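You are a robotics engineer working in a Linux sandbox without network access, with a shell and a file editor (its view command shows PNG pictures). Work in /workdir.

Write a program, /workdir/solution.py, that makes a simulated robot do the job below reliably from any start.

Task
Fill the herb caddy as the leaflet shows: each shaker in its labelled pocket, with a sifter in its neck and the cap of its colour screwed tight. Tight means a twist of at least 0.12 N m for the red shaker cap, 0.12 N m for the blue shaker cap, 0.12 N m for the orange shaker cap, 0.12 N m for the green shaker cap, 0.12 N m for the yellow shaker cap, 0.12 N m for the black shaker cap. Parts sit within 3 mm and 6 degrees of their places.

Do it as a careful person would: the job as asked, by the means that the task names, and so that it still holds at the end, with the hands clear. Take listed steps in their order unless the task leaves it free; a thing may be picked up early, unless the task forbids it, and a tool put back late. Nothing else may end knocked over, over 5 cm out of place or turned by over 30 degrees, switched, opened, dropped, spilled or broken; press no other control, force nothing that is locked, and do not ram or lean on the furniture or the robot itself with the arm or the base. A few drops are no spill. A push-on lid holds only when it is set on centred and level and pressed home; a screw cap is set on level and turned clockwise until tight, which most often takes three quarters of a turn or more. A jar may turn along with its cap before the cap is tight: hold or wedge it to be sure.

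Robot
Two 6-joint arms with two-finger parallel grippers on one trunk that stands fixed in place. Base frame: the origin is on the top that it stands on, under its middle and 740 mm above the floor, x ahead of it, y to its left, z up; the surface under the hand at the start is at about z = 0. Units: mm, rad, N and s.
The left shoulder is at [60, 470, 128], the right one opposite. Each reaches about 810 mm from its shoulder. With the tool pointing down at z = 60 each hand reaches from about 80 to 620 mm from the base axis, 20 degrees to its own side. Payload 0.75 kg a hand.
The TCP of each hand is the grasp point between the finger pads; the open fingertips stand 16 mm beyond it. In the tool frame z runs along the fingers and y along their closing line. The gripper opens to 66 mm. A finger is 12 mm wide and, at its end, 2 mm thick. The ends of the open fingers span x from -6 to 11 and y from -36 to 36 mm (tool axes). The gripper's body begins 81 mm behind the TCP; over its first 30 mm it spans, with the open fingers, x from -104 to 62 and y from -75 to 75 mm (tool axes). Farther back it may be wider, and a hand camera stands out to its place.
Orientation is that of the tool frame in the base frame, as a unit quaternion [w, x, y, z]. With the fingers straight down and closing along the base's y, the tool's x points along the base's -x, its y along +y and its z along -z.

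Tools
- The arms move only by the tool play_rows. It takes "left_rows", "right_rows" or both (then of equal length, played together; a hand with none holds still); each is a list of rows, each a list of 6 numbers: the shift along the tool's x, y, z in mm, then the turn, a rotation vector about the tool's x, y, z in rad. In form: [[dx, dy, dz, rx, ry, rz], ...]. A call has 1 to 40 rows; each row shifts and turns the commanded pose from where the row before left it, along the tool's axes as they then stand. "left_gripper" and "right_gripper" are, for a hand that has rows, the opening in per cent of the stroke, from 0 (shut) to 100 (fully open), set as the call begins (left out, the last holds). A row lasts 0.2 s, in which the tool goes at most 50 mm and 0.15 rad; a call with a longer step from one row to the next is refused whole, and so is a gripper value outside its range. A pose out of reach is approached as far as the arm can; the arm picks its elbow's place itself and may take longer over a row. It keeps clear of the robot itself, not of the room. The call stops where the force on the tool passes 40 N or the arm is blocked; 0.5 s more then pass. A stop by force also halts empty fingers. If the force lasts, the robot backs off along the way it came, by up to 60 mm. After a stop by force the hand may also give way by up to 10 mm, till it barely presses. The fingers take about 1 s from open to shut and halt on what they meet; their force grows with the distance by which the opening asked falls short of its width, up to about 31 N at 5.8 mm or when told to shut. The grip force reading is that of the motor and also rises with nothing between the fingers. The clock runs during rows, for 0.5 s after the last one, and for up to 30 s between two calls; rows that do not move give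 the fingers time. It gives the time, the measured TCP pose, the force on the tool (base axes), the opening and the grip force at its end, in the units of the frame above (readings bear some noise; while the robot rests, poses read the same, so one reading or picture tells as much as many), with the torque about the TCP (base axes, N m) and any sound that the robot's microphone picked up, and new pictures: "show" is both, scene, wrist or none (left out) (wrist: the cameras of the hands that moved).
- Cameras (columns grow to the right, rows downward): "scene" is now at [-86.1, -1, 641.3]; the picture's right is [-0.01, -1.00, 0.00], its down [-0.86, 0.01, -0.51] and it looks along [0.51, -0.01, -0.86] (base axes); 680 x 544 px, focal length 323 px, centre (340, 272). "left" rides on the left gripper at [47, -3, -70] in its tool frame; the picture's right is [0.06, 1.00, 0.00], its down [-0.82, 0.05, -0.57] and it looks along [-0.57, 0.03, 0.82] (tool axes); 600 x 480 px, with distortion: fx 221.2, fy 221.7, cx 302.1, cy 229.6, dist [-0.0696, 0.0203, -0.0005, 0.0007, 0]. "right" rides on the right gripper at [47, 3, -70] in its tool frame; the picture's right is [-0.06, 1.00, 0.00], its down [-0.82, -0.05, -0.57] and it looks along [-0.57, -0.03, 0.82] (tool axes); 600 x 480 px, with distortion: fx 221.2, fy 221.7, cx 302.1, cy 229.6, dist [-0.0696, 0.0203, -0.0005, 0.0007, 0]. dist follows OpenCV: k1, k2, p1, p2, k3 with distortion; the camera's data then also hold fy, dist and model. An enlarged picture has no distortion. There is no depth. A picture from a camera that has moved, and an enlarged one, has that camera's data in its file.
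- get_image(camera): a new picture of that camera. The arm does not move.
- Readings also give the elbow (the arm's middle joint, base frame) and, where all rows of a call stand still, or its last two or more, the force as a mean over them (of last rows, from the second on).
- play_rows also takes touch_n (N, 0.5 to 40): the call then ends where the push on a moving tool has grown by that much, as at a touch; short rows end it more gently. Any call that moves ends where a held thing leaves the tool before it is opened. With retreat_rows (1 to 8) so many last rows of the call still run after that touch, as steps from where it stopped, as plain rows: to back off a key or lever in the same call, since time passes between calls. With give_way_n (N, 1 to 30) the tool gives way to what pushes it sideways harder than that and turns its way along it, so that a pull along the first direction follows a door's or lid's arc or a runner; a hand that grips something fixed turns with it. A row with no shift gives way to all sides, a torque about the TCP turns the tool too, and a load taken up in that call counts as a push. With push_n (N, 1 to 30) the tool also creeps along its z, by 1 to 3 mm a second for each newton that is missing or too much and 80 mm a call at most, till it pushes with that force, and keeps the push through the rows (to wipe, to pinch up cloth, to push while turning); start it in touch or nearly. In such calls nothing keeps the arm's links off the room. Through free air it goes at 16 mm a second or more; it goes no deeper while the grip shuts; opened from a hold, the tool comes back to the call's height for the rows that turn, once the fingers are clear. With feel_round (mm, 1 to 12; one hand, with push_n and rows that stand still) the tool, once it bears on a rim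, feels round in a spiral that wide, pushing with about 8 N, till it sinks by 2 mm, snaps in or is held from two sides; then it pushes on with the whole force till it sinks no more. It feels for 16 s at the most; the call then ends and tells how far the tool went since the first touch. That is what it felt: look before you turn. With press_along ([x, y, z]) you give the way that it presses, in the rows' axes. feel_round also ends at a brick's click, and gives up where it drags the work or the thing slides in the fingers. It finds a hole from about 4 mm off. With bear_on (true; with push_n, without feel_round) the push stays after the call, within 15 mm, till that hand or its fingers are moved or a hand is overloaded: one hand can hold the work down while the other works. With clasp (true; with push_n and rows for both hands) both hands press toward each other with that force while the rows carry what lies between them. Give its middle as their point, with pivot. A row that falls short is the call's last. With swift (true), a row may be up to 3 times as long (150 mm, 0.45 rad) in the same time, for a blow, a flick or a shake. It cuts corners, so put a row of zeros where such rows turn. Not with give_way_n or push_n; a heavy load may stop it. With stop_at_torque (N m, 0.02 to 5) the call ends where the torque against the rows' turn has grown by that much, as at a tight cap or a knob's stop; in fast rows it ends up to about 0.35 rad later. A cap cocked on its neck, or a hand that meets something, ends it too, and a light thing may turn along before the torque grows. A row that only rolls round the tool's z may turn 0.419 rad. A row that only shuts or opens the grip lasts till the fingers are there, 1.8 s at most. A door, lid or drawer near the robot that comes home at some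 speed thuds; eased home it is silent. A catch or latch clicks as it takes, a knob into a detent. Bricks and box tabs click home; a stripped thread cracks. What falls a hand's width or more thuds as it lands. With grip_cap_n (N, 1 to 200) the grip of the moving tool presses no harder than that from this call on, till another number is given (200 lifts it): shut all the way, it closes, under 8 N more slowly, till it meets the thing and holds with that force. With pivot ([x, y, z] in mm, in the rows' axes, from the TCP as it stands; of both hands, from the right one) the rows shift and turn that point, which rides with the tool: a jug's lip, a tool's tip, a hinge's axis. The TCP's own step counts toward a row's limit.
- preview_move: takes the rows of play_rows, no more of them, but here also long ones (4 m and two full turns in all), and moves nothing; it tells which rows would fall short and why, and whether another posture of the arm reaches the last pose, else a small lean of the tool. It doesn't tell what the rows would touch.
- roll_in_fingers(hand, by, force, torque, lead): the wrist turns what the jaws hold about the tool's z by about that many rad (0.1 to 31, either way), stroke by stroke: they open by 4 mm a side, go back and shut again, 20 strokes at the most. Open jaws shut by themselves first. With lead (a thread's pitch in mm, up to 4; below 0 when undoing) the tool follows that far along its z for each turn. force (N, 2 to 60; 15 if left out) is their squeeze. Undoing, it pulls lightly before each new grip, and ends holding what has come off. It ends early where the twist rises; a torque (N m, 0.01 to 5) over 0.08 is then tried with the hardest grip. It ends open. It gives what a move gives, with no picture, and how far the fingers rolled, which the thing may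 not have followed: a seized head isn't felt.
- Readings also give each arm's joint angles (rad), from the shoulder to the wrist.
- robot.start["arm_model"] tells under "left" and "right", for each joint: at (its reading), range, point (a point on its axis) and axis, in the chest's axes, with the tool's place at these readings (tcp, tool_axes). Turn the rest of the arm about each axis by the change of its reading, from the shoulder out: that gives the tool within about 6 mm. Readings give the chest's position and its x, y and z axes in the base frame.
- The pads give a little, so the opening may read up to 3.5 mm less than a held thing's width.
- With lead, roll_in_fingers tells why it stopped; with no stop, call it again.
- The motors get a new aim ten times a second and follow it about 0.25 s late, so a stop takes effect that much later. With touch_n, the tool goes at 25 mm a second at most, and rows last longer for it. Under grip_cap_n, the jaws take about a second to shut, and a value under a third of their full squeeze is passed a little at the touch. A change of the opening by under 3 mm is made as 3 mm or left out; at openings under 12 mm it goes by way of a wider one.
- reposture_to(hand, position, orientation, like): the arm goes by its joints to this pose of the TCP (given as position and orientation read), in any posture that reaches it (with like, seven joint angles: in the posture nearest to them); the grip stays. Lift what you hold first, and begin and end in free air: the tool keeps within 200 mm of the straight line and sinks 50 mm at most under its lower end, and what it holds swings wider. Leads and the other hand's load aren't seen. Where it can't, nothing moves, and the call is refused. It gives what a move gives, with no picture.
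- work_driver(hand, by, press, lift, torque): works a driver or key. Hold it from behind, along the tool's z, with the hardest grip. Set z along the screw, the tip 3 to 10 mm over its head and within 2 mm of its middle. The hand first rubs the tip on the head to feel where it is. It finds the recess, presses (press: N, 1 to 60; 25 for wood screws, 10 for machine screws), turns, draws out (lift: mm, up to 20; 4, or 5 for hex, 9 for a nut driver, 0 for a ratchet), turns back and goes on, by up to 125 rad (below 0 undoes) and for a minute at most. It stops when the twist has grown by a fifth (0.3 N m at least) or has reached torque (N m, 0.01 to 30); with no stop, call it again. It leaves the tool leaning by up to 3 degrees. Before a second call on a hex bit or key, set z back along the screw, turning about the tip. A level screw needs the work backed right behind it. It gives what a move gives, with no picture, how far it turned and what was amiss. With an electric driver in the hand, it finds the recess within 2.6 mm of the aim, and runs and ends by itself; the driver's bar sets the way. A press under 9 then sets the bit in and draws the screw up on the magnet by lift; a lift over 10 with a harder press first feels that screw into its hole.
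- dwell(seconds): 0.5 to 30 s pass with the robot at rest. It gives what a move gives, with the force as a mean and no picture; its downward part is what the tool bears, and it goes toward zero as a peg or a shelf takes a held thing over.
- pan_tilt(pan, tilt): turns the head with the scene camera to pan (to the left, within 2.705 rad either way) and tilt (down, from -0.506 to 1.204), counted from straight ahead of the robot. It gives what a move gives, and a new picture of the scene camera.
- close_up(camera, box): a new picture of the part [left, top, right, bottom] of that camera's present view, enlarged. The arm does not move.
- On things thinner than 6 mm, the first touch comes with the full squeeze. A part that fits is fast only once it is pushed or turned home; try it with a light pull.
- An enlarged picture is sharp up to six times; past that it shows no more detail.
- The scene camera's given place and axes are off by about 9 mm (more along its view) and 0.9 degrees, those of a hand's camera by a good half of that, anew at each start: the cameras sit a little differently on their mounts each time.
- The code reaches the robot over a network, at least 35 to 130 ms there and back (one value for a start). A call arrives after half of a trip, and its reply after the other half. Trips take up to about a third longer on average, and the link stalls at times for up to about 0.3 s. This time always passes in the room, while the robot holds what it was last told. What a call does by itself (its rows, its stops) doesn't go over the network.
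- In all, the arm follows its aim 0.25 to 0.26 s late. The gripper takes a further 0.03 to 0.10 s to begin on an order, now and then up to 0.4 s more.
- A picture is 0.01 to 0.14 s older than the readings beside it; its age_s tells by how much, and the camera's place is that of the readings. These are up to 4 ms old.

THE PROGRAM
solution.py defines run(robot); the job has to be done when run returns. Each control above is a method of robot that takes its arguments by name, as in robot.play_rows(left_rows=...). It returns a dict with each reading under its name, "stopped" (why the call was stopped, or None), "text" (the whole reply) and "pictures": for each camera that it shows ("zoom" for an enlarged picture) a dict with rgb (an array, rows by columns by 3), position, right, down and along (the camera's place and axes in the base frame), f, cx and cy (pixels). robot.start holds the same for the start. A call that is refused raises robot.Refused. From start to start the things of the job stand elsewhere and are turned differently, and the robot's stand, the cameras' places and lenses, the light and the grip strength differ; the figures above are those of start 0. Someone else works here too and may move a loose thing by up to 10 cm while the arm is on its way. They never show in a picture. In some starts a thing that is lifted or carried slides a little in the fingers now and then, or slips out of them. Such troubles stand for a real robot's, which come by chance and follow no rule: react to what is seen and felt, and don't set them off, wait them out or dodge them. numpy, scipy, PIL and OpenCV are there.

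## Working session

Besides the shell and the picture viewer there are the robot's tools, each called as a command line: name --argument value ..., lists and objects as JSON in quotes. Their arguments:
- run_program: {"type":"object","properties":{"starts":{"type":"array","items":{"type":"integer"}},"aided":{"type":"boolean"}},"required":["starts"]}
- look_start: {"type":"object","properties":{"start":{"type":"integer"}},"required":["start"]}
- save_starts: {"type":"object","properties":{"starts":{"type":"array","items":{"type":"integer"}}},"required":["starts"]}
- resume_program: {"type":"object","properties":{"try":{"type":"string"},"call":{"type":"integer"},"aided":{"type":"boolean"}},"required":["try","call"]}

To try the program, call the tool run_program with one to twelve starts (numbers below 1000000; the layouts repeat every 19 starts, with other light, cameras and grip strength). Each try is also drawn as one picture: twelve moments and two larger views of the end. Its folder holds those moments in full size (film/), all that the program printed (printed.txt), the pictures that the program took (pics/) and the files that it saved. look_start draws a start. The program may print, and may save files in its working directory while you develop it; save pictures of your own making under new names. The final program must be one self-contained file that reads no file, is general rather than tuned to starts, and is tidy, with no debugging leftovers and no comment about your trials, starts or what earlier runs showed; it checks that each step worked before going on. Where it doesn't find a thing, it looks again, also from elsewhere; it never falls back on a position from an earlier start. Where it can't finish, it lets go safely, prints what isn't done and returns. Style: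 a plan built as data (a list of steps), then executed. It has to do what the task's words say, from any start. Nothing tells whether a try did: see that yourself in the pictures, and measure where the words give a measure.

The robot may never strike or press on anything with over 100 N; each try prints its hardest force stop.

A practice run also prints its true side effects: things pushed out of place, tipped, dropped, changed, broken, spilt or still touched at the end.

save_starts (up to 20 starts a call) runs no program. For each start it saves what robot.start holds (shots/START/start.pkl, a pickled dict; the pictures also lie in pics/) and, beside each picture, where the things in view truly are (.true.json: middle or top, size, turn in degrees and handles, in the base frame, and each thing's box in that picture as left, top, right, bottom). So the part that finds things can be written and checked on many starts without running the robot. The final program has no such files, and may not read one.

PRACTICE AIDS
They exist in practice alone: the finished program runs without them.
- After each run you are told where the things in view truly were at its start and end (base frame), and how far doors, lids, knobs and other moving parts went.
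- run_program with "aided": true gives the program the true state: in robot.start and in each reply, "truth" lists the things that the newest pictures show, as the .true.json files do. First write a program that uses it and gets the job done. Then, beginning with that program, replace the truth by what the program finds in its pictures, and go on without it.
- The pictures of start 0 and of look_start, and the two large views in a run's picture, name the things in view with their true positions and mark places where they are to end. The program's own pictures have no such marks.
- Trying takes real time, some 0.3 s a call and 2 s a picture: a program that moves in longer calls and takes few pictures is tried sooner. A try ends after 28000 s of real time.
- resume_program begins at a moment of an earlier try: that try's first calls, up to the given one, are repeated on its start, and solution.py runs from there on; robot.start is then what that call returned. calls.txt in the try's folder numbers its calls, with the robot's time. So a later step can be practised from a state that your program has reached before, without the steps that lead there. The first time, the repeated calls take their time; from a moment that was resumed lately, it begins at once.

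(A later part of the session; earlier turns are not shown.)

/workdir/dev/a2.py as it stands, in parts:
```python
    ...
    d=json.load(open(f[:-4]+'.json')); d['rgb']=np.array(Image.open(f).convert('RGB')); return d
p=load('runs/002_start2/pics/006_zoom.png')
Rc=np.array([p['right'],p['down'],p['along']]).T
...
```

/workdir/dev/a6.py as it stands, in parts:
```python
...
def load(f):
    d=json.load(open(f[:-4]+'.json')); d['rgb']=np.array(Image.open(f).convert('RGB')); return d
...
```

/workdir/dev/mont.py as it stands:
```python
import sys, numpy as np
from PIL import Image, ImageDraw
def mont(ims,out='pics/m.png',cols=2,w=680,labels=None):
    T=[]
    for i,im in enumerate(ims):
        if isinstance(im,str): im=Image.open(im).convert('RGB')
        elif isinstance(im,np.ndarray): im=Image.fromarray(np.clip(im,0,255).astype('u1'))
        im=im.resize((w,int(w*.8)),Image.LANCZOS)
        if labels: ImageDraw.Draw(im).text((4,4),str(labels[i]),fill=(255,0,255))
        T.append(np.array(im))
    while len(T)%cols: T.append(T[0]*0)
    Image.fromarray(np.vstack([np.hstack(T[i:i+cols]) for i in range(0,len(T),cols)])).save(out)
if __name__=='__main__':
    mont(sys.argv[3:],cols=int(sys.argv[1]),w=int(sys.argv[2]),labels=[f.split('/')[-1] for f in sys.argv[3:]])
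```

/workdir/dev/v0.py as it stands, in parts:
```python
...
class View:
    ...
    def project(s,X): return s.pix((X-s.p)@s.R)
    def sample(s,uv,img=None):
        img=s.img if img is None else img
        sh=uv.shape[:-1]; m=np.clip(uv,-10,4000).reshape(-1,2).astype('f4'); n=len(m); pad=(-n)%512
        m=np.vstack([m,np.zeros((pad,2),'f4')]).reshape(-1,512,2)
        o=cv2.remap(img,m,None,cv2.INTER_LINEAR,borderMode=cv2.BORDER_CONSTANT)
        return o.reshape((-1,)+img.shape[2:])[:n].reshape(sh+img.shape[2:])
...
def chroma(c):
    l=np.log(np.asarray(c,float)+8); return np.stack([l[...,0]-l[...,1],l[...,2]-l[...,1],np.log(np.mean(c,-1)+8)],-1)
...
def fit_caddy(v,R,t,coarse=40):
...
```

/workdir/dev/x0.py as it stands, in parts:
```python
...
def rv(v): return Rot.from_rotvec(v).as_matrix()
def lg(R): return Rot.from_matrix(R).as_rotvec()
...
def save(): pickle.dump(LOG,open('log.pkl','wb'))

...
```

```bash
cd /workdir; cat runs/007_start4/out.txt | tr -s ' ' | sed 's/\. / /g; s/\.\]/]/g; s/, / /g; s/ F .*//; s/-0 /0 /g' | cut -c1-300
```

```text
 r t4.5 cmd [ 300 -100 200] err [-1.9 -3.7 1.2] dq [ 0.3 -9.5 9.9 -2.6 7.4 2.2]
{'stopped': None 'text': 'right hand would fall short: row 3 (row 3: the arm is stretched; short by 278.0 mm and 0.0 rad; no clear posture reaches the last pose from here)' 'right hand would fall short': 'row 3 (row 3: the arm is stretched; short by 278.0 mm and 0.0 rad; no clear posture reaches the
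repost r t5.5 cmd [320 -60 150] err [-1.6 -5.2 -7.8] dq [-2.3 1.9 23.4 -1.7 -0.4 -0.1]
time: 5.5
left_position: [301.4 398.7 218.7]
left_orientation: [0.0 0.0 1.0 -0.006]
left_wrist_force: [4.6 -2.2 2.2]
left_moment: [0.02 -0.18 0.04]
left_opening: 66.0
left_grasp_force: 0.1
le 0.7703967094421387
still r t7.3 cmd [320 -60 150] err [-0.5 -3.7 -7.3] dq [-2.3 6.7 13.9 -2.3 1.7 1.9]
repost again r t8.1 cmd [320 -60 150] err [-0.5 -3.6 -7.2] dq [-2.2 6.9 13.1 -2.3 2.2 2 ]
d [30 0 0 0 0 0] moved [33 2 0 0 0 0] lag [ -1 -7 -14 1 -2 -0]
d [6 0 0 0 0 0] moved [ 1 0 0 0 0 -1] lag [ 4 -7 -14 1 -2 1]
d [6 0 0 0 0 0] moved [7 0 0 0 0 1] lag [ 3 -7 -14 1 -2 -0]
d [0 0 0 0 0 0] moved [ 0 0 -2 0 1 0] lag [ 3 -7 -12 1 -3 -0]
d [-6 0 0 0 0 0] moved [-1 0 0 0 0 -3] lag [ -2 -7 -12 1 -3 3]
d [-6 0 0 0 0 0] moved [-7 2 -4 0 2 0] lag [-1 -9 -8 1 -5 3]
d [-6 0 0 0 0 0] moved [-6 0 -1 0 0 -2] lag [-1 -9 -7 1 -5 5]
d [-6 0 0 0 0 0] moved [-6 1 0 0 0 2] lag [ -1 -10 -7 1 -5 3]
d [-6 0 0 0 0 0] moved [-6 0 0 0 0 0] lag [ -1 -10 -7 1 -5 3]
d [-30 0 0 0 0 0] moved [-33 0 -2 2 0 0] lag [ 2 -10 -5 -1 -5 3]
d [0 0 0 0 0 0] moved [0 0 0 0 0 0] lag [ 2 -10 -5 -1 -5 3]
d [12 0 0 0 0 0] moved [12 0 2 -2 -5 3] lag [ 2 -10 -7 1 0 -0]
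d [12 0 0 0 0 0] moved [11 0 0 0 -4 0] lag [ 3 -10 -7 1 4 -0]
d [-6 0 0 0 0 0] moved [-2 0 0 0 0 -1] lag [ -1 -10 -7 1 4 1]
d [0 30 0 0 0 0] moved [-2 20 3 0 0 -2] lag [ 1 0 -10 1 4 3]
d [0 6 0 0 0 0] moved [ 0 10 2 0 0 0] lag [ 1 -4 -12 1 4 3]
d [0 6 0 0 0 0] moved [ 0 2 0 0 -3 0] lag [ 1 0 -12 1 7 3]
d [0 0 0 0 0 0] moved [ 0 0 0 0 -2 0] lag [ 1 0 -12 1 9 3]
d [0 -6 0 0 0 0] moved [0 0 0 0 4 0] lag [ 1 -6 -12 1 5 3]
d [0 -6 0 0 0 0] moved [0 2 0 0 0 0] lag [ 1 -14 -12 1 5 3]
d [0 -6 0 0 0 0] moved [0 0 0 0 5 0] lag [ 1 -20 -12 1 0 3]
d [0 -6 0 0 0 0] moved [ 0 -2 0 0 0 0] lag [ 1 -24 -12 1 0 3]
d [0 -6 0 0 0 0] moved [0 0 0 0 2 0] lag [ 1 -30 -12 1 -2 3]
d [0 -30 0 0 0 0] moved [ 0 -30 0 0 -4 0] lag [ 1 -30 -12 1 2 3]
d [0 0 0 0 0 0] moved [ 0 -2 0 0 -2 0] lag [ 1 -28 -12 1 4 3]
d [0 12 0 0 0 0] moved [ 0 0 0 0 -3 0] lag [ 1 -16 -12 1 7 3]
d [0 12 0 0 0 0] moved [0 0 0 0 5 0] lag [ 1 -4 -12 1 2 3]
d [0 -6 0 0 0 0] moved [0 0 0 0 2 0] lag [ 1 -10 -12 1 0 3]
d [0 0 30 0 0 0] moved [ 0 0 16 0 3 -2] lag [ 1 -10 2 1 -3 5]
d [0 0 6 0 0 0] moved [ 0 0 12 0 -5 0] lag [ 1 -10 -4 1 2 5]
d [0 0 6 0 0 0] moved [0 0 8 0 0 0] lag [ 1 -10 -6 1 2 5]
d [0 0 0 0 0 0] moved [ 0 0 0 0 -2 0] lag [ 1 -10 -6 1 4 5]
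d [0 0 -6 0 0 0] moved [0 0 0 0 2 0] lag [ 1 -10 -12 1 2 5]
d [0 0 -6 0 0 0] moved [ 0 0 -8 0 5 0] lag [ 1 -10 -10 1 -3 5]
d [0 0 -6 0 0 0] moved [ 0 0 -7 0 0 0] lag [ 1 -10 -9 1 -3 5]
d [0 0 -6 0 0 0] moved [ 0 0 -2 0 0 0] lag [ 1 -10 -13 1 -3 5]
d [0 0 -6 0 0 0] moved [ 0 2 -9 0 2 0] lag [ 1 -12 -10 1 -5 5]
d [0 0 -30 0 0 0] moved [ 0 0 -29 2 2 0] lag [ 1 -12 -11 -1 -7 5]
d [0 0 0 0 0 0] moved [ 0 0 0 0 -5 4] lag [ 1 -12 -11 -1 -2 1]
d [0 0 12 0 0 0] moved [ 0 0 1 -2 0 0] lag [ 1 -12 0 1 -2 1]
d [0 0 12 0 0 0] moved [0 0 9 0 1 0] lag [ 1 -12 3 1 -3 1]
d [0 0 -6 0 0 0] moved [ 0 0 0 2 -1 0] lag [ 1 -12 -3 -1 -2 1]
d [0 0 0 30 0 0] moved [ 0 0 0 26 0 0] lag [ 1 -12 -3 3 -2 1]
d [0 0 0 6 0 0] moved [ 0 0 0 7 1 -2] lag [ 1 -12 -3 2 -3 3]
d [0 0 0 6 0 0] moved [0 0 0 2 2 0] lag [ 1 -12 -3 6 -5 3]
d [0 0 0 0 0 0] moved [0 0 0 0 0 0] lag [ 1 -12 -3 6 -5 3]
d [0 0 0 -6 0 0] moved [0 0 0 0 0 0] lag [ 1 -12 -3 0 -5 3]
d [0 0 0 -6 0 0] moved [ 0 0 -2 -7 0 0] lag [ 1 -12 -1 1 -5 3]
d [0 0 0 -6 0 0] moved [-1 0 0 0 0 -2] lag [ 2 -12 -1 -5 -5 5]
d [0 0 0 -6 0 0] moved [ 0 0 0 -9 0 0] lag [ 2 -12 -1 -2 -5 5]
d [0 0 0 -6 0 0] moved [ 0 0 0 -7 0 0] lag [ 2 -12 -1 -1 -5 5]
d [0 0 0 -30 0 0] moved [ 0 2 0 -26 -2 0] lag [ 2 -14 -1 -5 -3 5]
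d [0 0 0 0 0 0] moved [ 0 0 2 0 -1 0] lag [ 2 -14 -3 -5 -2 5]
d [0 0 0 12 0 0] moved [0 0 0 0 0 0] lag [ 2 -14 -3 7 -2 5]
d [0 0 0 12 0 0] moved [ 0 0 2 15 -4 0] lag [ 2 -14 -5 4 2 5]
d [0 0 0 -6 0 0] moved [ 0 0 -2 2 4 0] lag [ 2 -14 -3 -4 -2 5]
d [0 0 0 0 30 0] moved [ 0 0 4 -3 17 0] lag [ 2 -14 -7 -1 11 5]
d [0 0 0 0 6 0] moved [ 0 0 1 1 12 0] lag [ 2 -14 -8 -2 5 5]
d [0 0 0 0 6 0] moved [ 0 0 0 -1 7 0] lag [ 2 -14 -8 -1 4 5]
d [0 0 0 0 0 0] moved [0 0 0 0 2 0] lag [ 2 -14 -8 -1 2 5]
d [0 0 0 0 -6 0] moved [ 0 0 0 -4 -2 0] lag [ 2 -14 -8 3 -2 5]
d [0 0 0 0 -6 0] moved [ 0 0 0 0 -12 0] lag [ 2 -14 -8 3 4 5]
d [0 0 0 0 -6 0] moved [0 0 0 0 0 0] lag [ 2 -14 -8 3 -2 5]
d [0 0 0 0 -6 0] moved [ 0 0 -1 0 -7 9] lag [ 2 -14 -7 3 -1 -4]
d [0 0 0 0 -6 0] moved [ 0 0 -2 0 0 0] lag [ 2 -14 -5 3 -7 -4]
d [0 0 0 0 -30 0] moved [ 1 0 0 2 -28 0] lag [ 1 -14 -5 1 -9 -4]
d [0 0 0 0 0 0] moved [0 0 0 0 0 0] lag [ 1 -14 -5 1 -9 -4]
d [0 0 0 0 12 0] moved [ 0 0 0 0 0 -7] lag [ 1 -14 -5 1 3 3]
d [0 0 0 0 12 0] moved [ 0 0 0 3 14 0] lag [ 1 -14 -5 -2 1 3]
d [0 0 0 0 -6 0] moved [0 0 0 0 0 0] lag [ 1 -14 -5 -2 -5 3]
d [0 0 0 0 0 30] moved [ 0 0 0 -3 0 28] lag [ 1 -14 -5 1 -5 5]
d [0 0 0 0 0 6] moved [ 0 0 -2 2 0 5] lag [ 1 -14 -3 -1 -5 6]
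d [0 0 0 0 0 6] moved [0 0 0 0 0 5] lag [ 1 -14 -3 -1 -5 7]
d [0 0 0 0 0 0] moved [0 0 0 0 0 0] lag [ 1 -14 -3 -1 -5 7]
d [0 0 0 0 0 -6] moved [0 0 0 0 0 0] lag [ 1 -14 -3 -1 -5 1]
d [0 0 0 0 0 -6] moved [ 0 0 2 -4 -5 -5] lag [ 1 -14 -5 3 0 -0]
d [0 0 0 0 0 -6] moved [ 0 0 0 2 0 -5] lag [ 1 -14 -5 1 0 -1]
d [0 0 0 0 0 -6] moved [0 0 0 0 0 0] lag [ 1 -14 -5 1 0 -7]
d [0 0 0 0 0 -6] moved [ 0 0 0 0 0 -7] lag [ 1 -14 -5 1 0 -6]
d [0 0 0 0 0 -30] moved [ 0 0 0 0 0 -33] lag [ 1 -14 -5 1 0 -3]
d [0 0 0 0 0 0] moved [0 0 0 0 0 0] lag [ 1 -14 -5 1 0 -3]
d [0 0 0 0 0 12] moved [0 0 0 0 0 3] lag [ 1 -14 -5 1 0 6]
d [0 0 0 0 0 12] moved [ 0 0 0 2 0 12] lag [ 1 -14 -5 -1 0 6]
d [0 0 0 0 0 -6] moved [0 0 0 0 2 0] lag [ 1 -14 -5 -1 -2 -0]
d [40 40 -40 40 40 40] moved [ 39 31 -32 35 40 40] lag [ 2 -5 -13 4 -2 -0]
d [6 6 -6 6 6 6] moved [ 3 7 -5 7 3 6] lag [ 5 -6 -14 3 1 -0]
d [6 6 -6 6 6 6] moved [ 7 6 -3 8 4 5] lag [ 4 -6 -17 1 3 1]
d [0 0 0 0 0 0] moved [ 0 0 -4 0 2 2] lag [ 4 -6 -13 1 1 -1]
d [-60 -60 60 -60 -60 -60] moved [-56 -32 46 -59 -55 -60] lag [ 0 -34 1 0 -4 -1]
d [-6 -6 6 -6 -6 -6] moved [-5 -2 3 -3 -3 -5] lag [ -1 -38 4 -3 -7 -2]
d [-6 -6 6 -6 -6 -6] moved [ -5 -10 11 -6 -12 -7] lag [ -2 -34 -1 -3 -1 -1]
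d [0 0 0 0 0 0] moved [ 0 -2 0 0 0 0] lag [ -2 -32 -1 -3 -1 -1]
d [30 30 -30 30 30 30] moved [ 24 4 -21 23 31 28] lag [ 4 -6 -10 4 -2 1]
d [6 6 -6 6 6 6] moved [ 6 7 -7 9 5 5] lag [ 4 -7 -9 1 -1 2]
```

save_starts --starts '[21,22,40,41,59,60,78,79,97,98,116,117,135,136,154,155,173,174,192,193]'

```text
shots/21: start.pkl, pics/000_scene.true.json, pics/000_right.true.json, pics/000_left.true.json
shots/22: start.pkl, pics/000_scene.true.json, pics/000_right.true.json, pics/000_left.true.json
shots/40: start.pkl, pics/000_scene.true.json, pics/000_right.true.json, pics/000_left.true.json
shots/41: start.pkl, pics/000_scene.true.json, pics/000_right.true.json, pics/000_left.true.json
shots/59: start.pkl, pics/000_scene.true.json, pics/000_right.true.json, pics/000_left.true.json
shots/60: start.pkl, pics/000_scene.true.json, pics/000_right.true.json, pics/000_left.true.json
shots/78: start.pkl, pics/000_scene.true.json, pics/000_right.true.json, pics/000_left.true.json
shots/79: start.pkl, pics/000_scene.true.json, pics/000_right.true.json, pics/000_left.true.json
shots/97: start.pkl, pics/000_scene.true.json, pics/000_right.true.json, pics/000_left.true.json
shots/98: start.pkl, pics/000_scene.true.json, pics/000_right.true.json, pics/000_left.true.json
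shots/116: start.pkl, pics/000_scene.true.json, pics/000_right.true.json, pics/000_left.true.json
shots/117: start.pkl, pics/000_scene.true.json, pics/000_right.true.json, pics/000_left.true.json
shots/135: start.pkl, pics/000_scene.true.json, pics/000_right.true.json, pics/000_left.true.json
shots/136: start.pkl, pics/000_scene.true.json, pics/000_right.true.json, pics/000_left.true.json
shots/154: start.pkl, pics/000_scene.true.json, pics/000_right.true.json, pics/000_left.true.json
shots/155: start.pkl, pics/000_scene.true.json, pics/000_right.true.json, pics/000_left.true.json
shots/173: start.pkl, pics/000_scene.true.json, pics/000_right.true.json, pics/000_left.true.json
shots/174: start.pkl, pics/000_scene.true.json, pics/000_right.true.json, pics/000_left.true.json
shots/192: start.pkl, pics/000_scene.true.json, pics/000_right.true.json, pics/000_left.true.json
shots/193: start.pkl, pics/000_scene.true.json, pics/000_right.true.json, pics/000_left.true.json
```

```bash
cd /workdir; cat > dev/a7.py <<'EOF'
import sys,glob; sys.path.insert(0,'dev')
from v0 import *
rows={}
W=[]
for d in sorted(glob.glob('shots/*'),key=lambda s:int(s[6:])):
    st=pickle.load(open(d+'/start.pkl','rb'))
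    th=json.load(open(d+'/pics/000_scene.true.json'))['things']; T={t['name'].split()[0]:t for t in th}
    for cam in ('scene','left','right'):
        v=View(st['pictures'][cam]); hsv=cv2.cvtColor(v.img/255,cv2.COLOR_RGB2HSV)
        m=(hsv[...,0]>20)&(hsv[...,0]<70)&(hsv[...,1]>.12)&(hsv[...,1]<.55)&(hsv[...,2]>.35)
        wood=np.median(v.img[m],0); W.append((cam,*wood,*chroma(wood)[:2],m.mean()))
        if cam!='scene': continue
        ref=np.array([200,175,135.]); img=v.img*ref/wood
        for k,sh in (('red','garlic'),('blue','oregano'),('orange','salt'),('green','chilli'),('yellow','pepper'),('black','seasoning')):
            X=np.array([T[sh]['centre'][0]-73,T[sh]['centre'][1],26]) if k not in T else np.array([*T[k]['centre'][:2],26])
            u,w=v.project(X).round().astype(int); c=np.median(img[w-2:w+3,u-2:u+3].reshape(-1,3),0)
            rows.setdefault(k,[]).append(np.r_[cv2.cvtColor((c/255).astype('f4')[None,None],cv2.COLOR_RGB2HSV)[0,0],c])
for k,r in rows.items():
    r=np.array(r); r[:,0]=(r[:,0]+60)%360-60; print(k,'hsv/rgb pct 10,50,90',*np.percentile(r,[10,50,90],axis=0).round(2).T)
for cam in ('scene','left','right'):
    a=np.array([w[1:] for w in W if w[0]==cam]); print(cam,*np.percentile(a,[0,10,50,90,100],axis=0).round(2).T)
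EOF
python3 dev/a7.py
```

```text
red hsv/rgb pct 10,50,90 [1.91 2.68 3.83] [0.62 0.72 0.75] [0.66 0.77 0.83] [168.69 196.69 210.46] [54.45 60.91 68.34] [48.86 54.97 63.04]
blue hsv/rgb pct 10,50,90 [214.68 216.98 218.  ] [0.62 0.69 0.72] [0.62 0.72 0.76] [51.54 55.91 61.28] [ 98.95 105.22 109.5 ] [157.96 183.52 192.92]
orange hsv/rgb pct 10,50,90 [25.12 26.13 27.21] [0.76 0.81 0.82] [0.83 0.92 0.97] [210.61 235.35 247.79] [119.87 128.18 134.38] [41.43 44.67 53.28]
green hsv/rgb pct 10,50,90 [116.03 122.01 125.04] [0.27 0.47 0.5 ] [0.55 0.64 0.69] [ 72.52  87.29 127.17] [141.27 162.31 176.83] [ 73.54  88.35 125.37]
yellow hsv/rgb pct 10,50,90 [47.14 50.27 54.65] [0.3  0.67 0.75] [0.82 0.97 1.04] [208.84 247.57 264.67] [196.66 220.9  232.78] [ 63.59  81.9  148.77]
black hsv/rgb pct 10,50,90 [ 59.94 214.19 227.45] [0.03 0.06 0.09] [0.3  0.34 0.73] [ 71.55  83.26 186.87] [ 73.87  84.77 183.76] [ 76.25  87.8  175.  ]
scene [148.  180.  194.  208.6 251. ] [143.  158.8 174.  190.2 227. ] [120.  125.8 141.  156.2 186. ] [0.   0.05 0.11 0.13 0.15] [-0.26 -0.23 -0.19 -0.15 -0.12] [0.16 0.24 0.31 0.36 0.51]
left [135.  146.8 169.  196.4 222. ] [119.  128.4 147.  173.4 209. ] [ 84.   99.6 112.  141.  170. ] [0.06 0.09 0.11 0.15 0.18] [-0.32 -0.29 -0.25 -0.19 -0.16] [0.21 0.24 0.28 0.38 0.43]
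right [163.  181.8 198.  226.2 243. ] [150.  161.8 173.  196.4 230. ] [118.  122.6 136.  157.4 191. ] [0.05 0.09 0.13 0.15 0.17] [-0.3  -0.26 -0.23 -0.18 -0.13] [0.21 0.26 0.3  0.37 0.52]
```

```bash
cd /workdir; cat > dev/a8.py <<'EOF'
import sys; sys.path.insert(0,'dev')
from v0 import *
from mont import mont
def load(f):
    d=json.load(open(f[:-4]+'.json')); d['rgb']=np.array(Image.open(f).convert('RGB')); return d
v=View(load('runs/002_start2/pics/006_zoom.png'))
Rw=rv([0,0,np.radians(95)]); tw=np.array([330,-21,0.])
R,t,info=fit_caddy(v,v.R.T@Rw,v.R.T@(tw-v.p)); Rc=Rw@R.T; pc=tw-Rc@t; print(info['n'],info['rms'],pc-v.p,np.degrees(lg(Rc@v.R.T)))
def rect(f,o,a,b,ra,rb,S=8):
    v=View(load(f)); v.R=Rc; v.p=pc
    A,B=np.meshgrid(np.arange(ra[0],ra[1],1/S),np.arange(rb[1],rb[0],-1/S))
    im=v.sample(v.project(np.array(o)+A[...,None]*a+B[...,None]*b)).astype('u1').copy()
    for x in range(ra[0],ra[1],5):
        cv2.line(im,((x-ra[0])*S,0),((x-ra[0])*S,8),(255,0,255),1)
        if x%10==0: cv2.putText(im,str(x),((x-ra[0])*S,20),0,.4,(255,0,255))
    for y in range(rb[0],rb[1],5):
        cv2.line(im,(0,(rb[1]-y)*S),(8,(rb[1]-y)*S),(255,0,255),1); cv2.putText(im,str(y),(10,(rb[1]-y)*S+4),0,.4,(255,0,255))
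    return im
ims=[]
for f,c,yaw in (('010',[400,-230,4],-96),('009',[403,189,4],-78)):
    n=rv([0,0,np.radians(yaw+90)])@[-1,0,0]; a=np.cross([0,0,1],n)
    ims.append(rect(f'runs/002_start2/pics/{f}_zoom.png',c+21*n,a,np.array([0,0,1]),(-35,35),(-10,80)))
ims.append(rect('runs/002_start2/pics/010_zoom.png',[400,-230,78],np.array([0,-1,0]),np.array([1,0,0]),(-35,35),(-50,40)))
top=np.hstack(ims)
ims=[rect('runs/002_start2/pics/007_zoom.png',[252,252,18],np.array([0,-1,0]),np.array([1,0,0]),(-35,35),(-30,30)),rect('runs/002_start2/pics/010_zoom.png',[327,-229,26.5],np.array([0,-1,0]),np.array([1,0,0]),(-35,35),(-30,30)),rect('runs/002_start2/pics/009_zoom.png',[394,333,78],np.array([0,-1,0]),np.array([1,0,0]),(-35,35),(-30,30))]
Image.fromarray(np.vstack([top,np.hstack(ims)])).save('pics/m.png')
EOF
python3 dev/a8.py
```

```text
239 0.1564461246236295 [5.08 0.13 2.29] [-0.22 -0.14 -0.13]
```

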